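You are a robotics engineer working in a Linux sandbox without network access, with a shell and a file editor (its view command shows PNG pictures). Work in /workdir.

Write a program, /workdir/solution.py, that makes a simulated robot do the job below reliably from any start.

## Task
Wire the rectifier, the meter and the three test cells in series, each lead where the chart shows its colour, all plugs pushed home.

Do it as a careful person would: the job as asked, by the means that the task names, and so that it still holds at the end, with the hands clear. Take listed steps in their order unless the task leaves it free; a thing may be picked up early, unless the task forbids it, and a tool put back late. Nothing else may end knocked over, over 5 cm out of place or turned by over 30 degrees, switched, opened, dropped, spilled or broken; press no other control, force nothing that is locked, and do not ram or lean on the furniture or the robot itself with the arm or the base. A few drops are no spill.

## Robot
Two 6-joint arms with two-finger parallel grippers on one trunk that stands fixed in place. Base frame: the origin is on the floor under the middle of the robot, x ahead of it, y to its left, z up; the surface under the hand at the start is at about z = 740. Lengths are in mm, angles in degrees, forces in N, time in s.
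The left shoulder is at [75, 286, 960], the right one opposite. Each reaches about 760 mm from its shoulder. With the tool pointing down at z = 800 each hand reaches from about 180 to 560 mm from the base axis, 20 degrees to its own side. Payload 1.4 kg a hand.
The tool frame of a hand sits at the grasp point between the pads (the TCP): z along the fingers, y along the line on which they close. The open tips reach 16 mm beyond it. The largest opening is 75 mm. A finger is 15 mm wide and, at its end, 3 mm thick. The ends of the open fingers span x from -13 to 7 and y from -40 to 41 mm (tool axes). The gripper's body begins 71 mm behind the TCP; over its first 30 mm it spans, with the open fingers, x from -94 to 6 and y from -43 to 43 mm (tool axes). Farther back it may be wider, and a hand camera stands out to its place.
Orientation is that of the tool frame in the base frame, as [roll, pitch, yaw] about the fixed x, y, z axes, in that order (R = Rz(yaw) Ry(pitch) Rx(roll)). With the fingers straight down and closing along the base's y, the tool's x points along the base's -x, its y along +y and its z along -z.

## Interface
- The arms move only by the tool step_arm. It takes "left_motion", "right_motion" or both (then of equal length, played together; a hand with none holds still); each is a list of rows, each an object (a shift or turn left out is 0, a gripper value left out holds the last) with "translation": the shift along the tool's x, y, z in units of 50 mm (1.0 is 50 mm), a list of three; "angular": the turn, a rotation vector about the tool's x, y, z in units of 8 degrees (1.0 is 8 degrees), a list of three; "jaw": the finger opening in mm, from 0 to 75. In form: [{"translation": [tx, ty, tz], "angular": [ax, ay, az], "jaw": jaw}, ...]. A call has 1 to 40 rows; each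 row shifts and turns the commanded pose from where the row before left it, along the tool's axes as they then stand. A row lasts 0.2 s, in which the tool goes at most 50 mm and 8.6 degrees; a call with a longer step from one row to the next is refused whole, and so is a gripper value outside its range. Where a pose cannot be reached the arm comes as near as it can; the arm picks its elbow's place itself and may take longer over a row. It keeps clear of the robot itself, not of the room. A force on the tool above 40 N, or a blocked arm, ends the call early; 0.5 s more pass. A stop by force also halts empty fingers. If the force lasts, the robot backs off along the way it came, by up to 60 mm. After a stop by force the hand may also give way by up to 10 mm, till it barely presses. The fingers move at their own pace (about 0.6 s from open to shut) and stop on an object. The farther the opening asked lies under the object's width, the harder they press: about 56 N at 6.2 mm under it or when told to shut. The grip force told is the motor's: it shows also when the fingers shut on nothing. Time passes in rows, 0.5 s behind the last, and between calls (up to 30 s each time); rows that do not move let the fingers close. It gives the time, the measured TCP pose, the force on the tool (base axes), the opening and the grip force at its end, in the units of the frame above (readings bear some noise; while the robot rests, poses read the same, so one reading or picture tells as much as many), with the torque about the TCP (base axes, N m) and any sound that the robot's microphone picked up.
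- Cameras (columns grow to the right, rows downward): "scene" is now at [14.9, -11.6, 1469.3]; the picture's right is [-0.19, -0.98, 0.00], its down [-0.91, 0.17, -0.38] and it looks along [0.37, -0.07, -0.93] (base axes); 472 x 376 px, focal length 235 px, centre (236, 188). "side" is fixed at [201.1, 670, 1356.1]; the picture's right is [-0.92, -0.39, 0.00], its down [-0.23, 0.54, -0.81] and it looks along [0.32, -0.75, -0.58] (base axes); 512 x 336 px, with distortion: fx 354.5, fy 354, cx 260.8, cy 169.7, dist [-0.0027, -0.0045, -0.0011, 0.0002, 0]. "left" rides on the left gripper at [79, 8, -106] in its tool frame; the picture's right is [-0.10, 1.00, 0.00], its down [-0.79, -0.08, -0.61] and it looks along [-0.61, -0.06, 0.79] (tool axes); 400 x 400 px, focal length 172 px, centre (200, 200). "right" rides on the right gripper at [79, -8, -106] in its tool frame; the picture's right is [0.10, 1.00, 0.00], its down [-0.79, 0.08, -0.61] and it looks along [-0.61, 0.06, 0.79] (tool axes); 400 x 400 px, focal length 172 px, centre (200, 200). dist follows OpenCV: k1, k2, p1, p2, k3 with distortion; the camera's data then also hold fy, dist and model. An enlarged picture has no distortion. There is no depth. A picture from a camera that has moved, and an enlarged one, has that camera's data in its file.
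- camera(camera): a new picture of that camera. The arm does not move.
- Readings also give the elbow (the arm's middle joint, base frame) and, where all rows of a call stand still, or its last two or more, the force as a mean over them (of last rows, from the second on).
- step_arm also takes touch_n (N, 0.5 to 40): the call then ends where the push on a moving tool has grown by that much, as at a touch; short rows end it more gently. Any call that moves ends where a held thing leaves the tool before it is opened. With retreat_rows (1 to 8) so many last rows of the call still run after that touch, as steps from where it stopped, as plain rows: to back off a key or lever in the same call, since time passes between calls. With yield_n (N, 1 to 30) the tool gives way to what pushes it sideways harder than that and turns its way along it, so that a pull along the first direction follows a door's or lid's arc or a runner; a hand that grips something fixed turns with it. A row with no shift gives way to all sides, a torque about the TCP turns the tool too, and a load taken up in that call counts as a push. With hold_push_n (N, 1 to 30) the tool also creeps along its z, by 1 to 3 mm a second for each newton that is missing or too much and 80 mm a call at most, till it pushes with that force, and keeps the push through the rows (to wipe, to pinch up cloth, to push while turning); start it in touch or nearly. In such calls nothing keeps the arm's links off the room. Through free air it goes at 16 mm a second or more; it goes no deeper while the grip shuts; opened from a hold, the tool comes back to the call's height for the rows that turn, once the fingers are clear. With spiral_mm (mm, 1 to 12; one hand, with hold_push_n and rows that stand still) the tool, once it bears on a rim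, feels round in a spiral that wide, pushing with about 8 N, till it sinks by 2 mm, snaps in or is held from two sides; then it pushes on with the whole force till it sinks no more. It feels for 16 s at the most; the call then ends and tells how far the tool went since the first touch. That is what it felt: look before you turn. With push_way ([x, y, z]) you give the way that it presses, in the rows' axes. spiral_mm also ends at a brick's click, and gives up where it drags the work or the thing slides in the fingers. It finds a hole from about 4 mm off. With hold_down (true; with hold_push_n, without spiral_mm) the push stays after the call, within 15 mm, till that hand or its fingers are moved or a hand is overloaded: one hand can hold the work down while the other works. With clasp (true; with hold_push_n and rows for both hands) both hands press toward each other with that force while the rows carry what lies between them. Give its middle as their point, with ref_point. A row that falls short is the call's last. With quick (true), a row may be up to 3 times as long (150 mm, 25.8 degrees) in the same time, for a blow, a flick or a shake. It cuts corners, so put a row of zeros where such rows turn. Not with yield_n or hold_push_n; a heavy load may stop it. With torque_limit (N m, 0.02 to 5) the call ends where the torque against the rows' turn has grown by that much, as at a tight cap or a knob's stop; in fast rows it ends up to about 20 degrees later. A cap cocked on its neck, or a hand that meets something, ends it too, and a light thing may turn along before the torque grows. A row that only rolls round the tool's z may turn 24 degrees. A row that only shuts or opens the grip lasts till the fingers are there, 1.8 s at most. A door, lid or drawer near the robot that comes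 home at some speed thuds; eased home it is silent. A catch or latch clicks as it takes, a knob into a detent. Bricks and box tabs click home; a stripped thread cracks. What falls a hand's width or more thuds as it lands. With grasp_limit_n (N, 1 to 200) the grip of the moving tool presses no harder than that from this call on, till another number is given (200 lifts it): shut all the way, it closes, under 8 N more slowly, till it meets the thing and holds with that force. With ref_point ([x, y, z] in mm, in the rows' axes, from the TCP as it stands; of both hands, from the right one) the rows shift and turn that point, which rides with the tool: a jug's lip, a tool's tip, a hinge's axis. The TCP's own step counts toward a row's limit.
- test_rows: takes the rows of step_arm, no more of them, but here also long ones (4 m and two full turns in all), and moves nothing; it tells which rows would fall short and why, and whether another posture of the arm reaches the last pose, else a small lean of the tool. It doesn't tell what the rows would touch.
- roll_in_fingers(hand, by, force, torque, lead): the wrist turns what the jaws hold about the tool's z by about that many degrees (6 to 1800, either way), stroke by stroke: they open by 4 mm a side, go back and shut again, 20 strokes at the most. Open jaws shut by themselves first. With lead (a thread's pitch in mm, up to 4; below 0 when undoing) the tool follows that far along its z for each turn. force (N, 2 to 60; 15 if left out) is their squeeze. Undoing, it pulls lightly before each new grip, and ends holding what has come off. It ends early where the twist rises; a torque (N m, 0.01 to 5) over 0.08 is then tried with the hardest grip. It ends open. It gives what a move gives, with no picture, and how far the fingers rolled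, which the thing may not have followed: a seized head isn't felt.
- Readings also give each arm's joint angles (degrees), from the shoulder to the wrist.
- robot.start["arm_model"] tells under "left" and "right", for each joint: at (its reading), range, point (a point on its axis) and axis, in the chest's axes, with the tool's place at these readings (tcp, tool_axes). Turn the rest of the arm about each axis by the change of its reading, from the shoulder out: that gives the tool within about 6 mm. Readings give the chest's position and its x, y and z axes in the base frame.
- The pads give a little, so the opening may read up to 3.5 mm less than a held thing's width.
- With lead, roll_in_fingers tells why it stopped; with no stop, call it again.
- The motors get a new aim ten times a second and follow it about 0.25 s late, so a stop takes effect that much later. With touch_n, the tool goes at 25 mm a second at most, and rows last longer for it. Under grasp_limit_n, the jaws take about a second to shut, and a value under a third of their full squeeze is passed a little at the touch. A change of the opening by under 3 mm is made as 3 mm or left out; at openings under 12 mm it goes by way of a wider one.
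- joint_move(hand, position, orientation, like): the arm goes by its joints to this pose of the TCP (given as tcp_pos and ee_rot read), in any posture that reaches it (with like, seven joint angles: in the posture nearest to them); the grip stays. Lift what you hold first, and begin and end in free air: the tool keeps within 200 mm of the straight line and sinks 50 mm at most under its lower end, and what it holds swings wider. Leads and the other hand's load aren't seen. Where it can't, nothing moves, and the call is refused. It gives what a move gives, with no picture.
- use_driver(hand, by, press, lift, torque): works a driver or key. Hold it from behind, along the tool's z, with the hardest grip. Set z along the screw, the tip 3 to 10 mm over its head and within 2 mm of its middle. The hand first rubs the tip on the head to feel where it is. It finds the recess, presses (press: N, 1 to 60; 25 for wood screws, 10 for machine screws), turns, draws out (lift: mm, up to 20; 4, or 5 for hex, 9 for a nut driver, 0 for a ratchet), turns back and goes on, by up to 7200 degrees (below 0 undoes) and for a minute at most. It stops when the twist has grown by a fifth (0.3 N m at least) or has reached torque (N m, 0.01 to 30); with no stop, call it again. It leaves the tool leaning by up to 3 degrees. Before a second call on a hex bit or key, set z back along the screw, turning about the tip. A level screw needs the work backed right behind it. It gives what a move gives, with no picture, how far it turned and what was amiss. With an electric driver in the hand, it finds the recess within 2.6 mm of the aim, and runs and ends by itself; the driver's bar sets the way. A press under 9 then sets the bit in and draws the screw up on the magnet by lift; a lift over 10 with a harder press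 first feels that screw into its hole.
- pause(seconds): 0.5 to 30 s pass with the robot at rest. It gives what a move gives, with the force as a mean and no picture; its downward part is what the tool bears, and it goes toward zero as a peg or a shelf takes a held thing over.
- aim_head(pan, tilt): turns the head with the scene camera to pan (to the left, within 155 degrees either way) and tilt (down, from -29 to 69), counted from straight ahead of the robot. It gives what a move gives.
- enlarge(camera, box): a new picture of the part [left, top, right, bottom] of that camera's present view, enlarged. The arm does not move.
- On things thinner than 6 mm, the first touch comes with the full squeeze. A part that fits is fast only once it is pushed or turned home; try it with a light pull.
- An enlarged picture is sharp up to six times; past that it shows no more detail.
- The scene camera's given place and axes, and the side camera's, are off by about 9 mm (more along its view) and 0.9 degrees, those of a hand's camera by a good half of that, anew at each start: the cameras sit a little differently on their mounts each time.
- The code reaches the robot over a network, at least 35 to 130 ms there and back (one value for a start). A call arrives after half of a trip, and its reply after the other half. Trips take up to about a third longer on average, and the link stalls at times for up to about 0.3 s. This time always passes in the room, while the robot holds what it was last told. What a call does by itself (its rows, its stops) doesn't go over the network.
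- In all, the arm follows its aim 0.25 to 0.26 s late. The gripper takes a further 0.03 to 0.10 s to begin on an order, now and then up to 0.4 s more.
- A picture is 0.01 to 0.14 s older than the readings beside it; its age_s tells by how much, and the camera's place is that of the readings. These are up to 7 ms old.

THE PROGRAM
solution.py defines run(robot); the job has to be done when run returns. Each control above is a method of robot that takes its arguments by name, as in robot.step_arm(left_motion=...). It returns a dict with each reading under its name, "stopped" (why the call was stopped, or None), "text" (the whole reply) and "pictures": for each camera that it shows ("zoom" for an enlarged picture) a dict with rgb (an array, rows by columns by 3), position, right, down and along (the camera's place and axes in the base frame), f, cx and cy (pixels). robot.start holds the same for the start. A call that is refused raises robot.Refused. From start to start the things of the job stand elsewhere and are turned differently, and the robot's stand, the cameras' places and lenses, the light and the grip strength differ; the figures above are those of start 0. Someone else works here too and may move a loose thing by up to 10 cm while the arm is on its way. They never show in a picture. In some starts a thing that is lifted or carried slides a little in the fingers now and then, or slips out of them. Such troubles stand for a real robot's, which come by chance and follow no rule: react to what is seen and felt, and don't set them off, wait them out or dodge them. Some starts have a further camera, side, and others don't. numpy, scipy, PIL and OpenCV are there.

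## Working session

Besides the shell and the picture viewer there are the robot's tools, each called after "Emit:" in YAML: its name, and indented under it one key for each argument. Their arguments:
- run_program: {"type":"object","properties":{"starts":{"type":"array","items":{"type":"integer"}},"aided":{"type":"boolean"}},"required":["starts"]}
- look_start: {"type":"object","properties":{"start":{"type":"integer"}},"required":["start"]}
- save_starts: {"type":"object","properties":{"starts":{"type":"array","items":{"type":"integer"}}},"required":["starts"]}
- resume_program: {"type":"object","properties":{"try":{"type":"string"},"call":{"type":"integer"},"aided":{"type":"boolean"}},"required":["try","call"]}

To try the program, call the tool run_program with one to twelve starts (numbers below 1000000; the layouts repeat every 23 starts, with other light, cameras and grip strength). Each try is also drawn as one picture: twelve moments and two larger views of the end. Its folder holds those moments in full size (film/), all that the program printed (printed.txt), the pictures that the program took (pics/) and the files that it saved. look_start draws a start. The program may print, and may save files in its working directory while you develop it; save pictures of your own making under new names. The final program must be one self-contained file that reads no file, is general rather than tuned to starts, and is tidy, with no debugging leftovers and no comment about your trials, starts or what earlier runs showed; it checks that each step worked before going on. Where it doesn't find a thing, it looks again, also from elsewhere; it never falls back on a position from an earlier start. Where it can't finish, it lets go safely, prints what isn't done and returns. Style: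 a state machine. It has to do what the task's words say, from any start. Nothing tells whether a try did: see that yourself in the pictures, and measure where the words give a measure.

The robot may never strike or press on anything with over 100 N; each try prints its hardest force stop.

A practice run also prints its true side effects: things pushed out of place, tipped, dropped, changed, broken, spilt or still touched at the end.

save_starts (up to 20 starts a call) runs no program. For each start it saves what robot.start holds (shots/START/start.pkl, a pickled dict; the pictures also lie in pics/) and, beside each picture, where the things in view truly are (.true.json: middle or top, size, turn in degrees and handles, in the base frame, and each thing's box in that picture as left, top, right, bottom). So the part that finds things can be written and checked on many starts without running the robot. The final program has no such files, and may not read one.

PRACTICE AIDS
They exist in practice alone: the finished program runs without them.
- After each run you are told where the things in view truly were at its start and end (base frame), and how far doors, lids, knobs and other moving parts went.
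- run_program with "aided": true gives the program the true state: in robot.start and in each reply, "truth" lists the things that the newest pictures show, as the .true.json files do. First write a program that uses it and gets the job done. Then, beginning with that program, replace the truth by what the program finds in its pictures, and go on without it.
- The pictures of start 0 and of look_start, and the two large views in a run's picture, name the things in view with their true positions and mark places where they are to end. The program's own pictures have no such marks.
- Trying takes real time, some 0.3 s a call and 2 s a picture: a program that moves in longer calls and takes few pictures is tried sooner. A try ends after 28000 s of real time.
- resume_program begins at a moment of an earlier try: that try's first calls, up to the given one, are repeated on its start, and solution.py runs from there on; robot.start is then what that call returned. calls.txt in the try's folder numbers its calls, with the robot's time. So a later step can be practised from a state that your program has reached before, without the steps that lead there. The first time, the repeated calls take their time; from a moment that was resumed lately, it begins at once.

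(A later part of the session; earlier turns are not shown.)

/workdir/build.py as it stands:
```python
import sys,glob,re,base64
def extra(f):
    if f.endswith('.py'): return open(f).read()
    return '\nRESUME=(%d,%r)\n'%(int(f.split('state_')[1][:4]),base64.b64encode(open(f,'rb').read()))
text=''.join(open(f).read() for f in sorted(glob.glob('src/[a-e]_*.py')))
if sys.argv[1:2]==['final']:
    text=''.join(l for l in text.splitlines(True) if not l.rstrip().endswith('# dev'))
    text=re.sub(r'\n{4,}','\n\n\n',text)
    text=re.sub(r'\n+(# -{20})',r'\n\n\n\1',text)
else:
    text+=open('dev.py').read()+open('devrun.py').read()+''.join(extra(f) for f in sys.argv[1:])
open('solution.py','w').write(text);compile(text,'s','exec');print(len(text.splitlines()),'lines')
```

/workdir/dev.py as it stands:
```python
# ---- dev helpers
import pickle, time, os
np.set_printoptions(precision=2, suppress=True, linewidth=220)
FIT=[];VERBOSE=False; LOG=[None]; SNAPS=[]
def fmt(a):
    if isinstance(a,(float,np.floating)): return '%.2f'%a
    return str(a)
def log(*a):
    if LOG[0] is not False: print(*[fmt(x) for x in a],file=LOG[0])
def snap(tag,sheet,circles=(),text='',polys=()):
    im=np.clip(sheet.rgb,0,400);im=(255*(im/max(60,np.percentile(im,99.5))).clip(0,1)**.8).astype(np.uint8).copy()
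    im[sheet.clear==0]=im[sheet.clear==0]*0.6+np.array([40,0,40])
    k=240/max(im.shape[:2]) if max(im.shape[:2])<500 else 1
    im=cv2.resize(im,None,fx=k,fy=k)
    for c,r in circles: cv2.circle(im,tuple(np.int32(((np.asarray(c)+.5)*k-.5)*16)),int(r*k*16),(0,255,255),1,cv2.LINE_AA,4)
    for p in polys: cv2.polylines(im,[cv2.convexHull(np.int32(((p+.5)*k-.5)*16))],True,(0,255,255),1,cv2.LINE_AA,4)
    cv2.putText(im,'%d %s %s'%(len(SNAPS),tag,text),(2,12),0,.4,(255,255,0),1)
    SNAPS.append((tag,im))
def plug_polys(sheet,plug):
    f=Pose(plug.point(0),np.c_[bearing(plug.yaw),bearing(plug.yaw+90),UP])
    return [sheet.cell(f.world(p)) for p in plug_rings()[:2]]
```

```bash
cd /workdir; cat src/c_motion.py
```

```text
# ---------------------------------------------------------------------------------- the arms

JOINTS = [0, 1, 3, 4, 5, 6]  # of the seven readings, those that move
ELBOW = 2
STIFFNESS = np.array([80, 70, 80, 10.5, 10, 10]) * 1000.0  # N mm per radian
PLAY = np.radians([0.13, 0.29, 0.13, 0.17, 0.19, 0.15])  # how far friction lets each joint trail
OFFSET_SPREAD = np.radians([0.5, 1.2, 0.7, 3.0, 1.5, 2.5])  # how far the joints may be from their readings
PLACE_SPREAD = 2.5  # how far the TCP may be from its reading, in the middle of its range
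GRIPPER_BODY = np.array([[-50, 30, -30], [-96, 43, -46], [-96, 43, -101], [6, 43, -101], [6, 43, -65]])
TRAVEL_Z = TABLE_Z + 135
TURNING_X = 350.0  # from here on a hand can rise and turn without meeting the trunk


class Chain:
    """One arm's kinematics. Joint angles are in radians."""

    def __init__(self, model, chest):
        self.rest = np.radians(model["at"])[JOINTS]
        self.limits = np.radians(model["range"])[JOINTS]
        self.limits[ELBOW, 0] = np.radians(21)  # the arm is never stretched quite straight
        self.points = chest.world(model["point"])[JOINTS]
        self.axes = unit(np.array(model["axis"], float)[JOINTS]) @ chest.axes.T
        self.tool = chest @ Pose(np.array(model["tcp"], float), orthonormal(model["tool_axes"]))

    def forward(self, angles):
        """The tool's pose, and how it shifts and turns with each joint."""
        link, points, axes = Pose(np.zeros(3), np.eye(3)), [], []
        for point, axis, angle in zip(self.points, self.axes, angles - self.rest):
            points.append(link.world(point))
            axes.append(link.axes @ axis)
            turn = cv2.Rodrigues(axis * angle)[0]
            link = link @ Pose(point - turn @ point, turn)
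        tool = link @ self.tool
        return tool, np.vstack([np.cross(axes, tool.place - points).T, np.transpose(axes)])

    def pose(self, angles):
        return self.forward(angles)[0]

    def inverse(self, target, angles):
        """The joint angles near the given ones that reach a pose, or None."""
        for _ in range(40):
            tool, jacobian = self.forward(angles)
            error = np.r_[target.place - tool.place, tool.axes @ tool.turn_to(target)]
            step = np.linalg.lstsq(jacobian, error, rcond=None)[0]
            angles = angles + step * min(1.0, 0.35 / (np.abs(step).max() + 1e-12))
            if np.abs(step).max() < 1e-5:
                return angles
        return None


def rows_between(start, end, pace):
    """Equal rows, of so many mm at most, from one commanded pose to another."""
    turn, shift = start.turn_to(end), start.local(end.place)
    count = int(max(np.linalg.norm(shift) / pace, np.degrees(np.linalg.norm(turn)) / 7)) + 1
    return [{"translation": (shift @ cv2.Rodrigues(turn * k / count)[0] / count / 50).tolist(),
             "angular": (np.degrees(turn) / count / 8).tolist()} for k in range(count)]


class Hand:
    """One arm with its gripper and camera. Poses are true ones: the readings' offsets are taken off."""

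    def __init__(self, robot, name):
        self.robot, self.name = robot, name
        self.side = 1 if name == "left" else -1
        start = robot.start
        chest = Pose(np.array(start["chest position"], float), orthonormal(start["chest axes"]))
        self.chain = Chain(start["arm_model"][name], chest)
        self.offsets, self.sag = np.zeros(len(JOINTS)), np.zeros(len(JOINTS))
        self.base_shift, self.camera_shift = np.zeros(3), np.zeros(3)
        self.heard_snap = False
        self.note(start)
        self.aim = self.chain.pose(self.readings)
        self.mount = self.aim.inverse() @ View(start["pictures"][name]).camera
        self.floor = TABLE_Z + 2
        self.grip = None

    def note(self, reply):
        """Takes over the readings of a reply."""
        axes = Rotation.from_euler("xyz", reply[f"{self.name}_ee_rot"], degrees=True).as_matrix()
        tool = Pose(np.array(reply[f"{self.name}_tcp_pos"], float), axes)
        self.readings = np.radians(reply[f"{self.name}_joint angles"])[JOINTS]
        self.refine_readings(tool)
        self.opening = reply[f"{self.name}_gripper_width"]
        self.support = reply[f"{self.name}_ft_force"][2]
        self.heard_snap |= "snap" in reply["text"]

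    def refine_readings(self, tool):
        """The tool's pose is told more finely than the joint angles are."""
        angles = self.chain.inverse(tool, self.readings)
        self.readings = self.readings if angles is None else angles

    @property
    def angles(self):
        return self.readings + self.offsets

    @property
    def pose(self):
        return self.chain.pose(self.angles).shifted(self.base_shift)

    @property
    def tip(self):
        return self.pose.world(self.grip.tip)

    def reaches(self, *targets):
        """Whether the arm can take these poses, one after the other."""
        rows, aim = [], self.aim
        for target in targets:
            angles = self.chain.inverse(target.shifted(-self.base_shift), self.chain.rest)
            if angles is None:
                return False
            angles = angles - self.offsets
            if np.min([angles - self.chain.limits[:, 0], self.chain.limits[:, 1] - angles]) < np.radians(3):
                return False
            ahead = self.chain.pose(angles)
            rows.append({"translation": (aim.local(ahead.place) / 50).tolist(),
                         "angular": (np.degrees(aim.turn_to(ahead)) / 8).tolist()})
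            aim = ahead
        text = self.robot.test_rows(**{f"{self.name}_motion": rows})["text"]
        log("  test", self.name, targets[-1].place, text[:200]) if "every row is in reach" not in text else 0  # dev
        return "every row is in reach" in text

    def send(self, rows, aim):
        """Plays the rows that lead to an aim. Gives why they were stopped, if they were."""
        for first in range(0, len(rows), 40):
            reply = self.robot.step_arm(**{f"{self.name}_motion": rows[first:first + 40]})
            self.note(reply)
            dev_reply(self, reply)  # dev
            if reply["stopped"]:
                self.aim = self.chain.pose(self.readings)
                return reply["stopped"]
            if "out of reach" in reply["text"]:
                self.aim = self.chain.pose(self.readings + self.sag)
                raise Trouble(f"the {self.name} arm falls short of its way")
        self.aim = aim
        return None

    def follow(self, orders, pace, jaw=None):
        """Commands these joint angles, one after the other."""
        aims = [self.aim] + [self.chain.pose(order - self.offsets + self.sag) for order in orders]
        rows = [row for start, end in zip(aims, aims[1:]) for row in rows_between(start, end, pace)]
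        if jaw is not None:
            rows[0]["jaw"] = jaw
        return self.send(rows + [{"translation": [0, 0, 0]}], aims[-1])

    def solve(self, target, near):
        angles = self.chain.inverse(target.shifted(-self.base_shift), near)
        if angles is None:
            raise Trouble(f"the {self.name} arm cannot reach {np.round(target.place)}")
        return angles

    def move(self, *targets, jaw=None, pace=35.0, touching=False):
        """Goes through these poses, allowing for friction. Unless touching, the sag is learnt anew."""
        goals = [self.angles]
        for target in targets:
            goals.append(self.solve(target, goals[-1]))
        stopped = self.follow(goals[1:] + PLAY * np.clip(np.diff(goals, axis=0) / np.radians(0.15), -1, 1), pace, jaw)
        log("  move", self.name, target.place, "err", self.pose.place - target.place, np.degrees(self.pose.turn_to(target)), "sag", np.degrees(self.sag), "w", self.opening) if MOVES else 0  # dev
        if stopped:
            raise Trouble(f"the {self.name} arm {stopped}")
        if not touching:
            self.learn_sag(goals[-1] - self.angles)

    def press(self, target, way, forces):
        """Winds the soft joints up so that, at this pose, the plug's tip exerts one force after another."""
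        goal = self.solve(target, self.angles)
        per_newton = np.r_[way, np.cross(target.axes @ self.grip.tip, way)] @ self.chain.forward(goal)[1] / STIFFNESS
        self.follow(goal + np.outer(forces, per_newton), 12.0)

    def learn_sag(self, missed):
        """Small misses are mostly chance and count in part; after a large one the aim is set anew."""
        if np.abs(missed).max() < np.radians(1.5):
            self.sag = self.sag + 0.35 * missed
        else:
            log("  rebase", self.name, np.degrees(missed))  # dev
            self.aim = self.chain.pose(self.readings + self.sag)

    def settle(self, target, within, point=(0, 0, 0)):
        """Moves until this point of the tool is within so much of its target. Gives what is left."""
        for _ in range(5):
            error = np.linalg.norm(self.pose.world(point) - target.world(point))
            if error < within:
                break
            self.move(target, pace=15.0)
        return np.linalg.norm(self.pose.world(point) - target.world(point))

    def lifted(self, height):
        """The hand's pose raised to this height and, if it is near the trunk, drawn forward."""
        return self.pose.raised_to(height).shifted([max(0.0, TURNING_X - self.pose.place[0]), 0, 0])

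    def travel(self, target, height=TRAVEL_Z, jaw=None):
        """Goes up to a safe height, across, and down to a pose."""
        self.move(self.pose.raised_to(height), target.raised_to(height), target, jaw=jaw)
        if self.settle(target, 5.0) > 15:
            raise Trouble(f"the {self.name} arm did not get to {np.round(target.place)}")

    def set_jaw(self, opening):
        self.send([{"jaw": opening}, {"jaw": opening}], self.aim)

    def look(self, points=None, box=None):
        """An enlarged view of these points or of this box, with the fingers marked as hidden."""
        if box is None:
            box = zoom_box(self.pose @ self.mount.shifted(self.camera_shift), HAND_LENS, points)
        reply = self.robot.enlarge(camera=self.name, box=box)
        view = View(reply["pictures"]["zoom"])
        self.refine_readings(view.camera @ self.mount.inverse())
        view.tool = self.pose
        view.camera = view.tool @ self.mount.shifted(self.camera_shift)
        for outline in finger_outlines(max(self.opening, 2 * LYING_HEIGHT if self.grip else 0)):
            view.hide(view.pixel(view.tool.world(outline)), 0.5 * view.focal / 135)
        dev_look(self, reply, view)  # dev
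        return view


def hand_hull(opening):
    """The planes that bound the fingers and the gripper's body, in tool axes."""
    return ConvexHull(np.vstack([*finger_outlines(opening), GRIPPER_BODY, GRIPPER_BODY * [1, -1, 1]])).equations


@dataclass
class Sighting:
    """Sockets that a hand camera saw: the joint readings then, and the rays in tool axes."""
    hand: Hand
    readings: np.ndarray
    sockets: np.ndarray
    rays: np.ndarray


def calibrate(hands, sightings, seen_row):
    """Fits the arms' errors and the true row to the sightings. Gives the row and the misses."""
    middles = {hand: Pose(np.array([440.0, 286 * hand.side, TABLE_Z + 60]), tool_axes(0, 0)) for hand in hands}
    postures = {hand: hand.chain.inverse(middles[hand], hand.chain.rest) for hand in hands}

    def apply(x):
        for hand, errors in zip(hands, np.split(x[3:], len(hands))):
            hand.offsets = errors[3:] * OFFSET_SPREAD
            drift = hand.chain.pose(postures[hand] + hand.offsets).place - middles[hand].place
            hand.base_shift = errors[:3] * PLACE_SPREAD - drift
        return Row(seen_row.start + [15 * x[0], 15 * x[1], 0], seen_row.yaw + 1.5 * x[2])

    def misses(row):
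        for seen in sightings:
            hand = seen.hand
            tool = hand.chain.pose(seen.readings + hand.offsets).shifted(hand.base_shift)
            yield np.cross(seen.rays, tool.local(row.holes()[seen.sockets]) - hand.mount.place - hand.camera_shift)

    fit = least_squares(lambda x: np.r_[2 * np.vstack(list(misses(apply(x)))).ravel(), x],
                        np.zeros(3 + (3 + len(JOINTS)) * len(hands)), loss="soft_l1", f_scale=1.5)
    row = apply(fit.x)
    log("calibrate", row.start, row.yaw, *[np.r_[np.degrees(hand.offsets), hand.base_shift] for hand in hands], np.array([np.median(np.linalg.norm(m, axis=1)) for m in misses(row)]))  # dev
    return row, [np.linalg.norm(miss, axis=1) for miss in misses(row)]
```

```bash
cd /workdir; cat src/d_plan.py
```

```text
# ---------------------------------------------------------------------------------- planning

BENCH_ALONG, BENCH_DEPTH = (-235.0, 935.0), (-288.0, -6.0)
PANEL_TOP, JAR_TOP, JAR_DEPTH = TABLE_Z + 100, TABLE_Z + 150, 30.0
WORK_TILT = 38.0
FINGER_DROP = 16.3  # how far the fingers' ends lie below the TCP
HOVER = 70.0
WALL_ALONG = 835.0  # as far right as hand and wrist may go: a wall stands by the bench
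WRIST = np.array([0.0, 0.0, -200.0])
LAY_DEPTH = -65.0  # where a plug's tip is laid down
SHORT_BY = (0.0, 20.0, 45.0)
HANG_Z, TOUCH_Z = TABLE_Z + 330, TABLE_Z + 260  # TCP heights: a short lead hangs free, touches the table


def holding(plug, tilt, skew=0.0):
    """The tool's pose round a level plug."""
    axes = tool_axes(plug.yaw + skew, tilt)
    rise = FINGER_DROP - LYING_HEIGHT
    return Pose(plug.point(PINCH) - axes[:, 2] * rise / np.cos(np.radians(tilt)), axes)


def plug_at(row, along, depth, z=TABLE_Z + LYING_HEIGHT):
    """A plug that points at the panels, with its tip at this place."""
    return Plug("", row.point(along, depth - BODY_MIDDLE, z), row.yaw)


class Bench:
    """What the head camera sees in front of the panels: loose plugs, cords, and plugs in sockets."""

    def __init__(self, views, row, wiring, snapped, reseated, doubted):
        """A plug fills a socket if it has snapped in there and looks deep enough, or has been reseated.

        doubted are the loose plugs that gave trouble.
        """
        self.row = row
        plugged = {socket: plug for colour, sockets in wiring.items() for socket in sockets
                   if (plug := self.plug_in(views, colour, socket))}
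        self.filled = {socket: plug for socket, plug in plugged.items() if socket in snapped
                       and (socket in reseated or row.measure(plug.point(0))[1] > HOME_DEPTH - 3.7)}
        self.standing = {socket: plug for socket, plug in plugged.items() if socket not in self.filled}
        middle = row.point(np.mean(BENCH_ALONG), np.mean(BENCH_DEPTH), TABLE_Z + LYING_HEIGHT)
        self.sheet = sheet = Sheet(views, middle, row.rightward, -row.inward,
                                   (np.ptp(BENCH_ALONG) + 40, np.ptp(BENCH_DEPTH) + 60), 1.0)
        self.along, self.depth = row.measure(sheet.places)
        table = ((self.along > BENCH_ALONG[0]) & (self.along < BENCH_ALONG[1])
                 & (self.depth > BENCH_DEPTH[0]) & (self.depth < BENCH_DEPTH[1])).astype(np.uint8)
        for socket in plugged:
            ends = sheet.cell([row.point(SOCKET_SPACING[socket], depth) for depth in (0, HOME_DEPTH - SLEEVE_END)])
            cv2.line(table, *(tuple(np.int32(end)) for end in ends), 0, 18)
        self.cords, self.loose = {}, {}
        for colour, sockets in wiring.items():
            finder = PlugFinder(sheet, colour, 1.0)
            self.cords[colour] = (finder.stain > 0.3) & (table > 0)
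            wanted = len(set(sockets) - set(plugged))
            self.loose[colour] = sorted(finder.search(table) if wanted else [],
                                        key=lambda plug: 0.1 * sum(map(plug.overlaps, doubted)) - plug.score)[:wanted]
        snap("bench", sheet, polys=[p for plugs in self.loose.values() for plug in plugs for p in plug_polys(sheet, plug)])  # dev
        log("bench", "unseen", snapped - set(self.filled), "standing", list(self.standing), *[(p.colour, np.round(row.measure(p.middle)).astype(int).tolist(), round(p.yaw), round(p.score, 2)) for ps in self.loose.values() for p in ps])  # dev
        rims = [(-2.0, z) for z in np.arange(TABLE_Z, PANEL_TOP + 1, 10)] + [(14.0, PANEL_TOP), (JAR_DEPTH, JAR_TOP),
                                                                             (JAR_DEPTH, (PANEL_TOP + JAR_TOP) / 2)]
        self.obstacles = np.array(
            [[*row.point(along, depth, z), 0.0] for along in np.arange(-50, 735, 12.0) for depth, z in rims]
            + [[*row.point(SOCKET_SPACING[socket], depth), BODY_RADIUS] for socket in self.filled
               for depth in np.arange(HOME_DEPTH - SLEEVE_END, 0, 6)])

    def plug_in(self, views, colour, socket):
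        """The plug of this colour that is seen in a socket, or None."""
        guess = plug_at(self.row, SOCKET_SPACING[socket], HOME_DEPTH, SOCKET_Z)
        sheet = Sheet(views, guess.middle, self.row.rightward, -self.row.inward, (70, 110), 0.5)
        plug = PlugFinder(sheet, colour, 1.0).fit(replace(guess, colour=colour), 11, 0, pull=0.004)
        along = self.row.measure(plug.point(0))[0]
        log(" seat", socket, plug.score, along - SOCKET_SPACING[socket], self.row.measure(plug.point(0))[1]) if plug.score > 0.2 else 0  # dev
        return plug if plug.score > LEAST_SCORE and abs(along - SOCKET_SPACING[socket]) < 6 else None

    def hangs(self, colour):
        """Whether the cord between a lead's loose plugs runs off the table."""
        ends = [self.row.measure(plug.middle)[0] for plug in self.loose[colour]]
        between = (self.along[0] > min(ends) + 30) & (self.along[0] < max(ends) - 30)
        log(" on table", self.cords[colour].any(axis=0)[between].mean())  # dev
        return between.any() and self.cords[colour].any(axis=0)[between].mean() < 0.5

    def lying_on(self, colour):
        """The leads that lie across a loose short one: between its pieces, or where it leaves the table."""
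        vivid = np.ptp(self.sheet.rgb, axis=2) * self.cords[colour]
        if len(self.loose[colour]) < 2 or not vivid.any():
            return []
        _, pieces = cv2.connectedComponents(np.uint8(vivid > 0.55 * np.median(vivid[vivid > 0])))
        large = np.flatnonzero(np.bincount(pieces.ravel())[1:] > 60) + 1
        near = sum(cv2.dilate(np.uint8(pieces == piece), disc(8)) for piece in large)
        gaps = near > np.where(self.depth < BENCH_DEPTH[0] + 12, 0, 1)
        shares = {other: (cords & gaps).sum() for other, cords in self.cords.items() if other != colour}
        log(" lying on", colour, len(large), shares) if len(large) > 1 else 0  # dev
        return [other for other, share in shares.items() if share > 8]

    def bend(self, plug):
        """How far to the right of a loose plug its cord lies, where it is farthest behind it."""
        cord = plug.frame.local(self.sheet.places[self.cords[plug.colour]])
        forward, left, _ = cord[np.linalg.norm(cord, axis=1) < 220].T
        return -np.mean(left[forward <= np.percentile(forward, 12)]) if len(left) else 0.0

    def covered(self, colours, left, right, depth=-200.0):
        """The area that these leads cover in front of a stretch of the row."""
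        strip = (self.along > left) & (self.along < right) & (self.depth > depth)
        return sum(int((self.cords[colour] & strip).sum()) for colour in colours)

    def cords_by(self, plug, behinds, lefts):
        """Whether there is a cord at each of these places beside a plug: on its left, and on its right."""
        points = plug.frame.world([[[-behind, side * left, -3.0] for behind in behinds for left in lefts]
                                   for side in (1, -1)])
        cells = np.clip(np.round(self.sheet.cell(points)).astype(int), 0, np.array(self.along.shape[::-1]) - 1)
        return sum(cords[cells[..., 1], cells[..., 0]] for cords in self.cords.values()) > 0

    def clutter(self, plug, opening):
        """How much lies where the fingers' ends would close, or across the plug, from 0 to 1.5."""
        under_fingers = self.cords_by(plug, np.arange(PINCH - 10, PINCH + 10, 2), np.arange(9.5, opening / 2 + 5))
        across = self.cords_by(plug, np.arange(-8, BODY_REAR), [10.0, 13.0]).sum(axis=1) > 4
        return under_fingers.mean() + 0.5 * across.all()

    def clearance(self, pose, hull):
        """How far the hand keeps from the devices and the seated plugs, coming down to a pose."""
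        return min(((pose.shifted(rise * UP).local(self.obstacles[:, :3]) @ hull[:, :3].T + hull[:, 3]).max(axis=1)
                    - self.obstacles[:, 3]).min() for rise in (0, 15, 30))


@dataclass
class Move:
    """A hand takes a plug to a socket or, if there is none, lays it down so far along the row."""
    hand: Hand
    plug: Plug
    along: float
    socket: int = None
    rest_to: int = 0  # 1 or -1: the lead is lifted whole, and laid out to the right or to the left
    cost: float = 0.0
    short_by: float = 0.0  # how much nearer to the robot it is laid out, to stay in reach
    tilt: float = WORK_TILT
    skew: float = 0.0
    opening: float = 30.0
    source: int = None  # the socket in which the plug stands, if it does


class Planner:
    """Chooses the next moves.

    The long lead will lie across the short ones, so it goes last, unless it could be sent to the
    floor: where it hangs over the table's edge, or lies on a lead that has to be lifted. Both of
    its ends are gripped before one is moved.
    """

    GRASPS = [(tilt, skew) for tilt in (WORK_TILT, 34.0, 42.0, 20.0, 0.0) for skew in (0, 12, -12, 24, -24, 40, -40)]

    def __init__(self, hands, row, wiring):
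        self.hands, self.row, self.wiring = hands, row, wiring
        self.long = max(wiring, key=lambda colour: np.ptp(SOCKET_SPACING[list(wiring[colour])]))
        self.hulls = {opening: hand_hull(opening) for opening in (30.0, 21.0)}
        self.failures = []
        self.tested = {}

    def choose(self, bench, stuck):
        """The moves to make together: one, or one for each end of the long lead. Empty if there is none.

        stuck says that the last look showed no move, so that rougher ones are called for.
        """
        self.bench = bench
        if bench.standing:
            return self.socket_moves(bench.standing, unplug=False)
        missing = {colour: [k for k in sockets if k not in bench.filled] for colour, sockets in self.wiring.items()}
        long = missing.pop(self.long)
        begun = {colour: sockets[0] for colour, sockets in missing.items() if len(sockets) == 1}
        fresh = {colour: bench.lying_on(colour) for colour, sockets in missing.items() if len(sockets) == 2}
        at_risk = len(bench.loose[self.long]) == 2 and (bench.hangs(self.long) or self.long in sum(fresh.values(), []))
        long_now = len(long) == 1 or at_risk or not (begun or fresh)
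        moves = long_now and self.long_moves(long) or self.short_moves(begun, fresh)
        if stuck and not moves:
            moves = self.rescue_moves(begun, fresh) or self.long_moves(long)
        return moves

    def short_moves(self, begun, fresh):
        """Finishes a lead, or begins one whose place is free, or clears a lead out of another's way.

        begun gives the free socket of each half-plugged lead, fresh what lies on each loose one.
        """
        blockers = {colour: {other for other in fresh if other != colour and (
            other in fresh[colour] or self.bench.covered([other], *self.stretch(colour)) > 60)} for colour in fresh}
        for goals in ([goal for colour, socket in begun.items() for goal in self.last_goals(colour, socket)],
                      [goal for colour in fresh if not blockers[colour] for end in self.ends(colour)
                       for goal in self.first_goals(*end)],
                      [goal for colour in fresh if any(colour in others for others in blockers.values())
                       for goal in self.parking_goals(colour)],
                      [goal for colour in fresh for end in self.ends(colour) for goal in self.first_goals(*end)]):
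            move = self.cheapest(replace(goal, cost=goal.cost + 15 * bool(fresh.get(goal.plug.colour)))
                                 for goal in goals)
            if move:
                return [move]
        return []

    def rescue_moves(self, begun, fresh):
        """Lifts a lead that has an end out of sight or reach by its other end, and lays it out afresh."""
        ends = [(plug, 1 if self.bench.bend(plug) > 0 else -1) for colour in fresh for plug in self.bench.loose[colour]]
        move = self.cheapest(goal for end in ends for goal in self.first_goals(*end) if goal.socket is None)
        seated = {socket: plug for socket, plug in self.bench.filled.items() if plug.colour in begun}
        return [move] if move else self.socket_moves(seated, unplug=True)

    def socket_moves(self, plugs, unplug):
        """Takes one of these plugs that stand in sockets, to push it home or to pull it out."""
        for (socket, plug), short_by in itertools.product(plugs.items(), SHORT_BY):
            for hand in self.hands if plug.middle[1] > 0 else self.hands[::-1]:
                move = Move(hand, plug, SOCKET_SPACING[socket], socket, source=socket)
                if unplug:
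                    rest_to = 1 if socket == self.wiring[plug.colour][0] else -1
                    move = replace(move, socket=None, rest_to=rest_to, short_by=short_by)
                if self.reachable(hand, holding(plug, move.tilt), *self.route(move)):
                    log("plan", hand.name, plug.colour, "from", socket, "->", move.along, move.socket, "rest", move.rest_to)  # dev
                    return [move]
        return []

    def long_moves(self, sockets):
        ends = sorted(self.bench.loose[self.long], key=lambda plug: -plug.middle[1])
        if not sockets or len(ends) < len(sockets):
            return []
        hands = [[hand] for hand in self.hands] if len(sockets) == 2 else [self.hands]
        moves = [self.cheapest(self.goals_for(plug, socket, 0, choice))
                 for plug, socket, choice in zip(ends, sockets, hands)]
        return moves if all(moves) else []

    def stretch(self, colour):
        left, right = SOCKET_SPACING[list(self.wiring[colour])]
        return left - 22, right + 22

    def ends(self, colour):
        """A loose lead's plugs, each with the side (1 for right) on which its U curves away."""
        plugs = sorted(self.bench.loose[colour], key=self.bench.bend)
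        return list(zip(plugs, (-1, 1))) if len(plugs) == 2 else []

    def crowding(self, colour, along, rest_to):
        """The cost of laying a lead out over the others."""
        left, right = sorted([along - 25 * rest_to, along + (LEAD_WIDTH + 25) * rest_to])
        short = [other for other in self.wiring if other not in (colour, self.long)]
        return (self.bench.covered([self.long], left, right) / 100 + self.bench.covered(short, left, right, -250) / 50
                if rest_to else 0.0)

    def goals_for(self, plug, socket, rest_to, hands):
        """Ways to get a plug to a socket: straight there, or laid down on the way."""
        along = SOCKET_SPACING[socket]
        between = self.row.measure(np.zeros(3))[0] - rest_to * LEAD_WIDTH / 2
        handovers = [(between + side, None, 24) for side in (0, 40, -40) if rest_to]
        for place, into, cost in [(along, socket, 0), (along, None, 12), *handovers]:
            cost += self.crowding(plug.colour, place, rest_to)
            for hand, short_by in itertools.product(hands, SHORT_BY if rest_to else (0,)):
                yield Move(hand, plug, place, into, rest_to, cost + short_by / 5, short_by)

    def first_goals(self, plug, rest_to):
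        return self.goals_for(plug, self.wiring[plug.colour][rest_to < 0], rest_to, self.hands)

    def last_goals(self, colour, socket):
        return [goal for plug in self.bench.loose[colour] for goal in self.goals_for(plug, socket, 0, self.hands)]

    def parking_goals(self, colour):
        """Places for a lead that is in the way: free, and clear of the other short leads' sockets."""
        others = [other for other in self.wiring if other not in (colour, self.long)]
        aim = np.mean(self.stretch(colour))
        for left in np.arange(BENCH_ALONG[0] + 45, BENCH_ALONG[1] - 45 - LEAD_WIDTH, 25):
            low, high = left - 30, left + LEAD_WIDTH + 30
            if (all(high < first or low > last for first, last in map(self.stretch, others))
                    and self.bench.covered(others, low, high, -250) < 60):
                cost = self.crowding(colour, left, 1) + abs(left - aim) / 100
                for (plug, rest_to), hand in itertools.product(self.ends(colour), self.hands):
                    yield Move(hand, plug, left + LEAD_WIDTH * (rest_to < 0), None, rest_to, cost)

    def cheapest(self, goals):
        """Of all the grasps for these goals, the best one that the arm can carry out."""
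        moves, costs = [], {}
        for goal, (tilt, skew) in itertools.product(goals, self.GRASPS):
            if goal.socket is not None and tilt < WORK_TILT - 5:
                continue
            key = (id(goal.plug), goal.hand, tilt, skew)
            if key not in costs:
                costs[key] = min(self.grasp_cost(goal.hand, goal.plug, tilt, skew, opening) for opening in self.hulls)
            cost, opening = costs[key]
            if cost < np.inf:
                stretching = sum(max(0.0, 40 - goal.hand.side * place[1]) / 30
                                 for place in (goal.plug.middle, self.row.point(goal.along)))
                moves.append(replace(goal, cost=goal.cost + cost + stretching, tilt=tilt, skew=skew, opening=opening))
        for move in sorted(moves, key=lambda move: move.cost):
            grasp = holding(move.plug, move.tilt, move.skew)
            outward = unit((grasp.place - move.hand.chain.points[0]) * [1, 1, 0])
            near, far = (grasp.shifted(sway * outward - 6 * UP) for sway in (-10, 9))
            if (self.reachable(move.hand, *self.route(move))
                    and self.reachable(move.hand, near.raised_to(TRAVEL_Z + 10), near, far, far.shifted(40 * UP))):
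                log("plan", move.hand.name, move.plug.colour, np.round(self.row.measure(move.plug.middle)), round(move.plug.yaw), "->", move.along, move.socket, "rest", move.rest_to, move.short_by, "cost", move.cost, "tilt", move.tilt, "skew", move.skew, "jaw", move.opening)  # dev
                return move
        return None

    def grasp_cost(self, hand, plug, tilt, skew, opening):
        clearance = self.bench.clearance(holding(plug, tilt, skew), self.hulls[opening])
        if clearance < 0 or hand.side * plug.middle[1] < -130:
            return np.inf, opening
        failed = sum(4 + 4 * (move.hand is hand) + 3 * (move.tilt == tilt) + (move.skew == skew)
                     for move in self.failures if np.linalg.norm(move.plug.middle - plug.middle) < 15)
        return (abs(tilt - WORK_TILT) / 5 + (skew / 16) ** 2 + (30 - opening) / 9 + max(0.0, 8 - clearance)
                + 25 * self.bench.clutter(plug, opening) + failed), opening

    def route(self, move):
        """The poses that a move has to reach once it holds its plug."""
        goal = (plug_at(self.row, move.along, LAY_DEPTH) if move.socket is None
                else plug_at(self.row, move.along, HOME_DEPTH + 12, SOCKET_Z))
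        end = holding(goal, move.tilt)
        if not move.rest_to:
            return [end]
        return [lifting(self.row, holding(move.plug, move.tilt), end.axes), *laying_out(self.row, move, end.axes), end]

    def reachable(self, hand, *poses):
        key = (hand, *(np.round(np.r_[pose.place, 100 * pose.axes.ravel()]).tobytes() for pose in poses))
        if key not in self.tested:
            farthest = self.row.measure([pose.world([np.zeros(3), WRIST]) for pose in poses])[0].max()
            self.tested[key] = farthest < WALL_ALONG and hand.reaches(*poses)
        return self.tested[key]


def lifting(row, grasp, axes):
    """The pose above a grasp at which a short lead hangs free."""
    return Pose(row.point(row.measure(grasp.place)[0], -105, HANG_Z), axes)


def laying_out(row, move, axes):
    """The poses that lower a hanging lead so that it takes its U shape again before the sockets."""
    inner = move.along + move.rest_to * 47
    return [Pose(row.point(inner, -25 - 2 * move.short_by, HANG_Z), axes),
            Pose(row.point(inner, -25 - move.short_by, TOUCH_Z), axes),
            Pose(row.point(move.along, -115 - move.short_by / 2, TABLE_Z + 62), axes)]
```

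```bash
cd /workdir; head -c 29000 src/e_job.py
```

```text
# ---------------------------------------------------------------------------------- the job

HEAD_AIMS = ((-8, 56), (-8, 50), (0, 60), (-16, 56))
MOST_MOVES, MOST_SETBACKS = 50, 25
PARK_ALONG = 790.0
CARRY_Z = TABLE_Z + 95
PROBE_FORCES, HOME_FORCES, PULL_FORCES = (3, 6, 10, 10, 10, 7, 4), (21.0, 23.0), (-5, -10, -15, -15, -15, -8)
FIRST_TOUCH = 2.5  # how deep the pin seems to be when it first bears on a socket
STUCK_DEPTH = 10.0  # how deep it is when it sticks
SEARCH = ((0, 0), (0, 0), (0, 1.8), (0, -1.8), (1.8, 0), (-1.8, 0), (0, 3.2), (0, -3.2))  # (right, up)


class State(Enum):
    PREPARE = auto()
    FIND_ROW = auto()
    CALIBRATE = auto()
    READ_CHART = auto()
    SURVEY = auto()
    PLAN = auto()
    PICK = auto()
    CARRY = auto()
    LINE_UP = auto()
    FEEL_IN = auto()
    PUSH_HOME = auto()
    TAKE_UP = auto()
    REGRIP = auto()
    DRAW_OUT = auto()
    LET_GO = auto()
    LAY_DOWN = auto()
    RECOVER = auto()
    FINISH = auto()
    DONE = auto()


@dataclass
class Attempt:
    """A held plug on its way into a socket."""
    hand: Hand
    socket: int
    hole: np.ndarray
    tries: int = 0
    jams: int = 0
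    aim: np.ndarray = None  # where the pin is pushed: the hole, or a little beside it
    touch: np.ndarray = None  # where its tip was when it first bore on the socket


class Job:
    """The state machine. Each state's method does one step, checks it and names the next state."""

    def __init__(self, robot):
        self.robot = robot
        self.state = State.PREPARE
        self.hands = [Hand(robot, name) for name in ("left", "right")]
        self.head_turns = 0
        self.head = self.head_row = None
        self.head_error = Pose(np.zeros(3), np.eye(3))
        self.row = self.wiring = self.planner = self.bench = None
        self.snapped, self.reseated = set(), set()
        self.stuck = False
        self.moves = []
        self.current = self.attempt = None
        self.moves_made = self.setbacks = 0
        self.trouble = None

    def run(self):
        while self.state is not State.DONE:
            dev_state(self)  # dev
            try:
                self.state = getattr(self, self.state.name.lower())()
            except (Trouble, self.robot.Refused) as trouble:
                log("TROUBLE", self.state.name, trouble)  # dev
                self.trouble = str(trouble)
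                self.setbacks += 1
                self.state = State.FINISH if self.setbacks > MOST_SETBACKS else State.RECOVER

    # ------------------------------------------------------------------------------ states

    def prepare(self):
        """Parks the hands and finds where their cameras sit, by the look of the fingers."""
        for hand in self.hands:
            hand.travel(Pose(np.array([300.0, 300 * hand.side, TABLE_Z + 190]), tool_axes(0, 0)))
            shots = []
            for opening in (60, 20):
                hand.set_jaw(opening)
                shots.append((hand.look(box=[140, 130, 260, 250]), hand.opening))
            shift = find_camera_shift(shots)
            if shift is None:
                raise Trouble(f"the {hand.name} camera does not show its fingers")
            hand.camera_shift = hand.camera_shift + shift
            self.park(hand)
        return State.FIND_ROW

    def find_row(self):
        """Finds the sockets with the head camera."""
        self.turn_head()
        guess = Row(np.array([520.0, 260.0, SOCKET_Z]), 0.0)
        self.head_row = find_row(self.bench_views(guess, 70), guess)
        if self.head_row is None:
            raise Trouble("the head camera does not show the sockets")
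        self.row = Row(self.head_row.point(0, z=SOCKET_Z), self.head_row.yaw)
        return State.CALIBRATE

    def calibrate(self):
        """Looks at the sockets from many poses, which tells the arms' offsets and the row's true place."""
        seen_row, sightings, misses = self.row, [], []
        middle = self.row.measure(np.zeros(3))[0]
        spans = ((20.0, min(middle + 20, 300.0)), (SOCKET_SPACING[-1] - 20, middle + 40))
        for hand, span in zip(self.hands, spans):
            for stations in (((-150, 830, 38, 0),), ((-115, 900, 20, 15), (-75, 797, 38, 0))):
                for along, (depth, z, tilt, yaw) in itertools.product(np.linspace(*span, 3), stations):
                    pose = Pose(self.row.point(along, depth, z), tool_axes(self.row.yaw - hand.side * yaw, tilt))
                    if hand.reaches(pose):
                        on_round = sightings and sightings[-1].hand is hand
                        hand.travel(pose, height=z + 30 if on_round else TRAVEL_Z, jaw=75)
                        sightings += self.sight(hand, along)
                span = span[::-1]
                if sightings:
                    self.row, misses = calibrate(self.hands, sightings, seen_row)
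            self.park(hand)
            if sum(seen.hand is hand and np.median(miss) < 3 for seen, miss in zip(sightings, misses)) < 5:
                raise Trouble(f"the {hand.name} camera did not find the sockets")
        self.align_head()
        return State.READ_CHART

    def read_chart(self):
        corners = [self.row.point(along, 190, TABLE_Z + rise) for along in (0, 2 * ROW_MIDDLE) for rise in (120, 420)]
        self.wiring = read_wiring(self.look_from_head(corners), self.row)
        if self.wiring is None:
            raise Trouble("the chart cannot be read")
        self.planner = Planner(self.hands, self.row, self.wiring)
        return State.SURVEY

    def survey(self):
        """Looks over the bench with the hands out of the way, and checks the seated plugs."""
        for hand in self.hands:
            self.park(hand)
        self.bench = Bench(self.bench_views(self.row), self.row, self.wiring, self.snapped, self.reseated,
                           [move.plug for move in self.planner.failures])
        self.reseated |= self.snapped & set(self.bench.standing)
        self.snapped -= set(self.bench.standing)
        return State.PLAN

    def plan(self):
        if len(self.bench.filled) == len(SOCKET_NAMES):
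            return State.FINISH
        if self.moves_made >= MOST_MOVES:
            self.trouble = "too many moves were needed"
            return State.FINISH
        self.moves = self.planner.choose(self.bench, self.stuck)
        self.stuck = not self.moves
        if self.stuck:
            self.turn_head()
            raise Trouble("no loose plug is both in sight and in reach")
        self.moves_made += 1
        return State.PICK if self.moves[0].source is None else State.TAKE_UP

    def pick(self):
        """Grips the plug of each move. None is lifted till all are held."""
        for move in self.moves:
            self.current = move
            self.grasp(move)
        return State.CARRY

    def carry(self):
        move = self.current = self.moves[0]
        hand = move.hand
        lifted = hand.lifted(CARRY_Z)
        if move.rest_to:
            axes = tool_axes(self.row.yaw, move.tilt)
            hanging, *lowering = laying_out(self.row, move, axes)
            hand.move(lifted, lifting(self.row, lifted, axes), hanging)
            self.robot.pause(seconds=2)
            self.check_hold(hand)
            hand.move(*lowering, pace=15.0)
        else:
            depth = LAY_DEPTH if move.socket is None else -30
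            ahead = self.tip_at(hand, self.row.point(move.along, depth))
            hand.move(lifted, ahead.raised_to(CARRY_Z), ahead, pace=25.0)
        self.check_hold(hand)
        if move.socket is None:
            return State.LAY_DOWN
        self.attempt = Attempt(hand, move.socket, self.row.holes()[move.socket])
        return State.LINE_UP

    def line_up(self):
        """Measures how the plug sits in the fingers, and brings its pin just before the hole."""
        attempt, hand, inward = self.attempt, self.attempt.hand, self.row.inward
        if attempt.tries == len(SEARCH):
            raise Trouble(f"the {hand.grip.colour} plug does not go into {SOCKET_NAMES[attempt.socket]}")
        bias = np.array(SEARCH[attempt.tries]) @ [self.row.rightward, UP]
        attempt.tries += 1
        hand.settle(self.tip_at(hand, attempt.hole - 20 * inward - 12 * UP), 2.0, hand.grip.tip)
        self.check_hold(hand)
        view = self.look_at_tip(hand, 34)
        dev_view("grip", view, hand)  # dev
        grip, score = fit_grip(view, hand.grip)
        log(" fit_grip", hand.grip.frame.local(grip.tip), "tilt", hand.grip.tilt, grip.tilt, "score", score, dev_truth(grip.colour, view.tool @ grip.frame))  # dev
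        if score < 0.4 or not 30 < grip.tilt < 48:
            raise Trouble(f"the {grip.colour} plug sits badly in the fingers")
        hand.grip = grip
        for reach in (8, 3, 2, 2):
            seen = find_hole(view, grip, attempt.hole, self.row.yaw, SOCKET_DISCS[attempt.socket], reach)
            log(" hole", None if seen is None else seen - attempt.hole, "tip", hand.tip - attempt.hole, dev_truth(grip.colour, view.tool @ grip.frame))  # dev
            attempt.hole = attempt.hole if seen is None else seen
            attempt.aim = attempt.hole + bias
            if np.linalg.norm(np.cross(attempt.aim - hand.tip, inward)) < 1.0:
                break
            hand.settle(self.tip_at(hand, attempt.aim - 10 * inward), 0.9, grip.tip)
            view = self.look_at_tip(hand, 20)
            dev_view("near", view, hand)  # dev
        return State.FEEL_IN

    def feel_in(self):
        """Touches the socket and pushes lightly: a pin that has found the hole sinks in."""
        attempt, hand, inward = self.attempt, self.attempt.hand, self.row.inward
        hand.heard_snap = False
        attempt.touch = attempt.aim
        hand.move(self.tip_at(hand, attempt.aim + 6 * inward), pace=2.5, touching=True)
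        log(" approach", hand.tip - attempt.aim)  # dev
        attempt.touch = attempt.aim + self.sunk() * inward
        hand.press(self.tip_at(hand, attempt.touch + 5 * inward), inward, PROBE_FORCES)
        log(" probe", hand.tip - attempt.touch, hand.opening)  # dev
        return State.PUSH_HOME if self.sunk() > 4.2 or hand.heard_snap else State.DRAW_OUT

    def push_home(self):
        """Pushes firmly. A plug that goes in askew sticks short of home, so the last push follows a new grip."""
        attempt, hand, inward = self.attempt, self.attempt.hand, self.row.inward
        seat = hand.pose.shifted(4 * inward)
        for force in HOME_FORCES:
            hand.press(seat, inward, np.r_[np.linspace(8, force, 4), force, force, np.linspace(force, 0, 6)])
            log(" push", force, hand.tip - attempt.touch, hand.opening, hand.heard_snap)  # dev
            if attempt.socket in self.snapped:
                return State.LET_GO
            if hand.heard_snap:
                self.snapped.add(attempt.socket)
                return State.REGRIP
            if self.sunk() < 6:
                return State.DRAW_OUT
        attempt.jams += 1
        return State.REGRIP if attempt.jams % 4 else State.DRAW_OUT

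    def take_up(self):
        """Brings the open hand over a plug that stands in a socket."""
        move = self.current = self.moves[0]
        hand, hole = move.hand, self.row.holes()[move.source]
        hand.travel(holding(move.plug, move.tilt).shifted(25 * UP), jaw=move.opening)
        hand.heard_snap = False
        self.attempt = Attempt(hand, move.source, hole, aim=hole)
        return State.REGRIP

    def regrip(self):
        """Lets a plug that stands in its socket come straight, and grips it squarely."""
        attempt, hand, inward = self.attempt, self.attempt.hand, self.row.inward
        tip = attempt.aim + (HOME_DEPTH if attempt.socket in self.snapped else STUCK_DEPTH) * inward
        plug = Plug(self.current.plug.colour, tip - BODY_MIDDLE * inward, self.row.yaw)
        hand.grip = attempt.touch = None
        hand.set_jaw(20)
        if hand.settle(holding(plug, self.current.tilt), 1.2) > 4:
            raise Trouble(f"the {hand.name} hand does not get round the {plug.colour} plug")
        self.close_on(hand, plug.colour, tip)
        attempt.touch = attempt.aim + FIRST_TOUCH * inward
        return State.DRAW_OUT if self.current.socket is None else State.PUSH_HOME

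    def draw_out(self):
        """Draws the pin out of its socket, for a new try or to lay the lead out afresh."""
        attempt, hand, inward = self.attempt, self.attempt.hand, self.row.inward
        if not self.comes_out():
            raise Trouble(f"the {hand.grip.colour} plug does not come out of {SOCKET_NAMES[attempt.socket]}")
        if self.current.socket is None:
            self.attempt = None
            hand.move(self.tip_at(hand, attempt.hole - 30 * inward), pace=15.0)
            return State.CARRY
        attempt.hole = attempt.hole + np.clip((attempt.touch - attempt.aim) @ inward - FIRST_TOUCH, -6, 3) * inward
        attempt.touch = None
        return State.LINE_UP

    def let_go(self):
        self.leave_in_socket()
        return self.next_move()

    def lay_down(self):
        self.put_down(self.current.hand, self.current.along)
        return self.next_move()

    def recover(self):
        """Puts down what is held, and starts again from the last thing known for sure."""
        if self.current:
            self.planner.failures.append(self.current)
        self.moves, self.current = [], None
        self.free_hands()
        return State.PREPARE if self.planner is None else State.SURVEY

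    def finish(self):
        with suppress(Trouble, self.robot.Refused):
            self.free_hands()
        home = self.bench.filled if self.bench else {}
        missing = [name for socket, name in enumerate(SOCKET_NAMES) if socket not in home]
        if missing:
            print(f"Not done: no plug is known to be home in {', '.join(missing)}. Last trouble: {self.trouble}.")
        else:
            print("All plugs are home, as the chart shows them.")
        return State.DONE

    def next_move(self):
        self.moves, self.current = self.moves[1:], None
        return State.CARRY if self.moves else State.SURVEY

    # ------------------------------------------------------------------------------ looking

    def turn_head(self):
        pan, tilt = HEAD_AIMS[self.head_turns % len(HEAD_AIMS)]
        self.head_turns += 1
        self.robot.aim_head(pan=pan, tilt=tilt)
        self.head = View(self.robot.camera(camera="scene")["pictures"]["scene"])

    def look_from_head(self, points):
        box = zoom_box(self.head.camera @ self.head_error, self.head.lens, points)
        reply = self.robot.enlarge(camera="scene", box=box)
        view = View(reply["pictures"]["zoom"])
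        view.camera = view.camera @ self.head_error
        dev_look(None, reply, view)  # dev
        return view

    def bench_views(self, row, margin=25):
        borders = np.linspace(*BENCH_ALONG, 4)
        return [self.look_from_head([row.point(along, depth, z) for along in (left - margin, right + margin)
                                     for depth, z in ((BENCH_DEPTH[0] - margin, TABLE_Z), (margin, SOCKET_Z))])
                for left, right in zip(borders, borders[1:])]

    def align_head(self):
        """Corrects the head camera's place so that it sees the row where the hands found it."""
        seen_from = self.head_row.frame().inverse() @ self.head.camera @ self.head_error
        self.head_error = self.head.camera.inverse() @ self.row.frame() @ seen_from

    def sight(self, hand, along):
        near = np.flatnonzero(np.abs(SOCKET_SPACING - along) < 215)
        view = hand.look([self.row.point(SOCKET_SPACING[k] + side, 0, SOCKET_Z + side)
                          for k in near for side in (-45, 45)])
        found, rays = sight_sockets([view], self.row, near, (-15, 15), np.arange(-5e-4, 5.5e-4, 1e-4), (45, 45))
        DUMP.append(("sight", hand.name, hand.readings, hand.mount.place + hand.camera_shift, found, rays @ view.tool.axes))  # dev
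        return [Sighting(hand, hand.readings, found, rays @ view.tool.axes)] if len(found) >= 3 else []

    def refind(self, hand, plug, reach, turn):
        """Finds a plug again with the hand camera."""
        plug = replace(plug, middle=np.r_[plug.middle[:2], hand.floor + LYING_HEIGHT])
        half = np.array([22 + reach, 42 + reach])
        view = hand.look(plug.middle + (half * [[1, 1], [1, -1], [-1, 1], [-1, -1]]) @ plug.frame.axes.T[[1, 0]])
        dev_view("refind", view, hand, plug)  # dev
        sheet = Sheet([view], plug.middle, bearing(plug.yaw - 90), -bearing(plug.yaw), 2 * half, 0.5)
        found = PlugFinder(sheet, plug.colour, 0.7).fit(plug, reach, turn, pull=0.001)
        snap("plug", sheet, text="%.2f" % found.score, polys=plug_polys(sheet, found))  # dev
        log(" refind", "shift", (found.middle - plug.middle) @ plug.frame.axes, "yaw", wrapped(found.yaw - plug.yaw), "score", found.score, dev_truth(found.colour, found.frame))  # dev
        if found.score < 0.6 * LEAST_SCORE:
            raise Trouble(f"the {plug.colour} plug is not where it was")
        return found

    def look_at_tip(self, hand, around):
        offsets = np.array([[-around, -around], [around, around], [-around, around], [around, -around]])
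        return hand.look(hand.tip + offsets @ [self.row.rightward, UP])

    def check_hold(self, hand):
        if not 8.0 < hand.opening < 12.8:
            raise Trouble(f"the {hand.name} hand does not hold a plug by its body ({hand.opening} mm)")

    # ------------------------------------------------------------------------------ handling

    def park(self, hand):
        """Takes a hand out of the head camera's way, by a detour if the trunk bars the straight one.

        The right hand keeps off the wall by the bench.
        """
        y = 460.0 * hand.side if hand.side > 0 or self.row is None else self.row.point(PARK_ALONG)[1]
        pose = Pose(np.array([260.0, y, TABLE_Z + 260]), tool_axes(0, 0))
        if np.linalg.norm(hand.pose.place - pose.place) < 30:
            return
        try:
            hand.travel(pose)
        except Trouble:
            log("TROUBLE park: detour")  # dev
            clear = hand.lifted(TRAVEL_Z + 30)
            hand.move(clear, Pose(clear.place, pose.axes))
            hand.travel(pose)

    def tip_at(self, hand, point):
        """The tool's pose that has the held plug level, square to the panels, with its tip here."""
        axes = tool_axes(self.row.yaw, hand.grip.tilt)
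        return Pose(point - axes @ hand.grip.tip, axes)

    def touch_down(self, hand, pose):
        """Lowers the hand onto the table at this pose, step by step. Gives the table's height as felt.

        Where the arm is stiff, the force tells of the touch early; elsewhere the hand only stays behind.
        """
        hand.settle(pose.shifted(14 * UP), 1.5)
        for below in (-1, 2, 5, 9, 13):
            target = pose.shifted(-below * UP)
            hand.move(target, pace=2.5, touching=True)
            felt = hand.pose.place[2] - FINGER_DROP
            log(" touch", below, "above target", hand.pose.place - target.place, "floor", felt, "force", hand.support)  # dev
            if felt > TABLE_Z + 2.5 * LYING_HEIGHT:
                raise Trouble(f"the {hand.name} hand came down on something")
            if hand.pose.place[2] > target.place[2] + 2.2 and (below >= 5 or hand.support > 6):
                return felt
        raise Trouble(f"the {hand.name} hand does not feel the table")

    def grasp(self, move):
        """Closes in on a plug under the hand camera's guidance, and grips it with the fingers on the table.

        The camera tells the plug's place only with the table's height, so it looks again if that was wrong.
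        """
        hand = move.hand
        hand.travel(holding(move.plug, move.tilt, move.skew).shifted(HOVER * UP), jaw=50)
        plug = self.refind(hand, move.plug, 24, 18)
        for reach in (6, 14):
            above = holding(plug, move.tilt, move.skew).shifted(36 * UP)
            hand.move(above, jaw=move.opening, pace=20.0)
            hand.settle(above, 2.0)
            plug = self.refind(hand, plug, reach, 6)
            expected, hand.floor = hand.floor, self.touch_down(hand, holding(plug, move.tilt, move.skew))
            if abs(hand.floor - expected) < 3:
                break
        hand.move(hand.pose.shifted(0.3 * UP), pace=10.0, touching=True)
        log(" rest", hand.pose.place[2] - FINGER_DROP - hand.floor, "force", hand.support)  # dev
        pinch = np.r_[plug.point(PINCH)[:2], hand.floor + LYING_HEIGHT]
        self.close_on(hand, plug.colour, pinch + PINCH * bearing(plug.yaw + move.skew))

    def close_on(self, hand, colour, tip):
        """Shuts the fingers on a level plug that has its tip here."""
        hand.set_jaw(0)
        self.check_hold(hand)
        hand.grip = Grip(colour, hand.pose.local(tip) * [1, 0, 1], hand.pose.tilt)
        log(" grip", hand.grip, hand.opening)  # dev

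    def sunk(self):
        """How far the held plug has gone in since it touched the socket."""
        return (self.attempt.hand.tip - self.attempt.touch) @ self.row.inward

    def comes_out(self):
        """Pulls the held plug straight back, lightly at first. False if it holds fast."""
        hand, inward, touch = self.attempt.hand, self.row.inward, self.attempt.touch
        self.snapped.discard(self.attempt.socket)
        standing = self.tip_at(hand, touch + self.sunk() * inward)
        hand.move(standing, pace=8.0, touching=True)
        for back, forces in ((11, ()), (20, ()), (15, PULL_FORCES)):
            if forces:
                hand.press(standing, inward, forces)
            hand.move(self.tip_at(hand, touch - back * inward), pace=5.0, touching=True)
            log(" back", hand.tip - touch)  # dev
            if self.sunk() < -4:
                return True
        return False

    def leave_in_socket(self):
        """Takes the load off a plug that stands in its socket, opens the fingers and draws them out backward."""
        hand = self.attempt.hand
        self.attempt = hand.grip = None
        hand.move(hand.pose.shifted(-1 * self.row.inward), pace=8.0, touching=True)
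        hand.set_jaw(26)
        here = hand.pose
        hand.move(here.shifted(-45 * here.axes[:, 2]), pace=15.0)

    def put_down(self, hand, along):
        pose = self.tip_at(hand, self.row.point(along, LAY_DEPTH, hand.floor + LYING_HEIGHT))
        hand.settle(pose.shifted(15 * UP), 3.0)
        hand.move(pose, pace=2.5, touching=True)
        log(" put", hand.pose.place[2] - pose.place[2], "force", hand.support)  # dev
        hand.set_jaw(26)
        hand.grip = None
        hand.move(hand.pose.shifted(50 * UP), pace=15.0)

    def free_hands(self):
        """Lays down the plugs that are still held, lifts the hands off and parks them."""
        attempt = self.attempt
        if attempt and attempt.touch is not None and attempt.hand.opening > 2:
            with suppress(Trouble):
                if attempt.hand.heard_snap or not self.comes_out():
                    self.leave_in_socket()
                attempt.touch = None
            if attempt.touch is not None:
                attempt.hand.grip = None
        self.attempt = None
        for hand in self.hands:
            if hand.grip and hand.opening > 2 and hand.pose.place[2] > hand.floor + FINGER_DROP + 10:
                with suppress(Trouble):
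                    along = self.row.measure(hand.tip)[0]
                    hand.move(self.tip_at(hand, self.row.point(along, LAY_DEPTH, hand.tip[2])), pace=15.0)
                    self.put_down(hand, along)
            hand.grip = None
            hand.set_jaw(30)
        for hand in self.hands:
            with suppress(Trouble):
                self.park(hand)


def run(robot):
    Job(robot).run()
```

```bash
cd /workdir; cp -r src src_v038; python3 build.py; cat lg.sh
```

```text
1723 lines
#!/bin/bash
# brief log
grep -E "^(plan|TROUBLE|END|Trace|bench|  !!|  rebase|TEXT)|Error" $1/log.txt | cut -c1-${2:-200}
```

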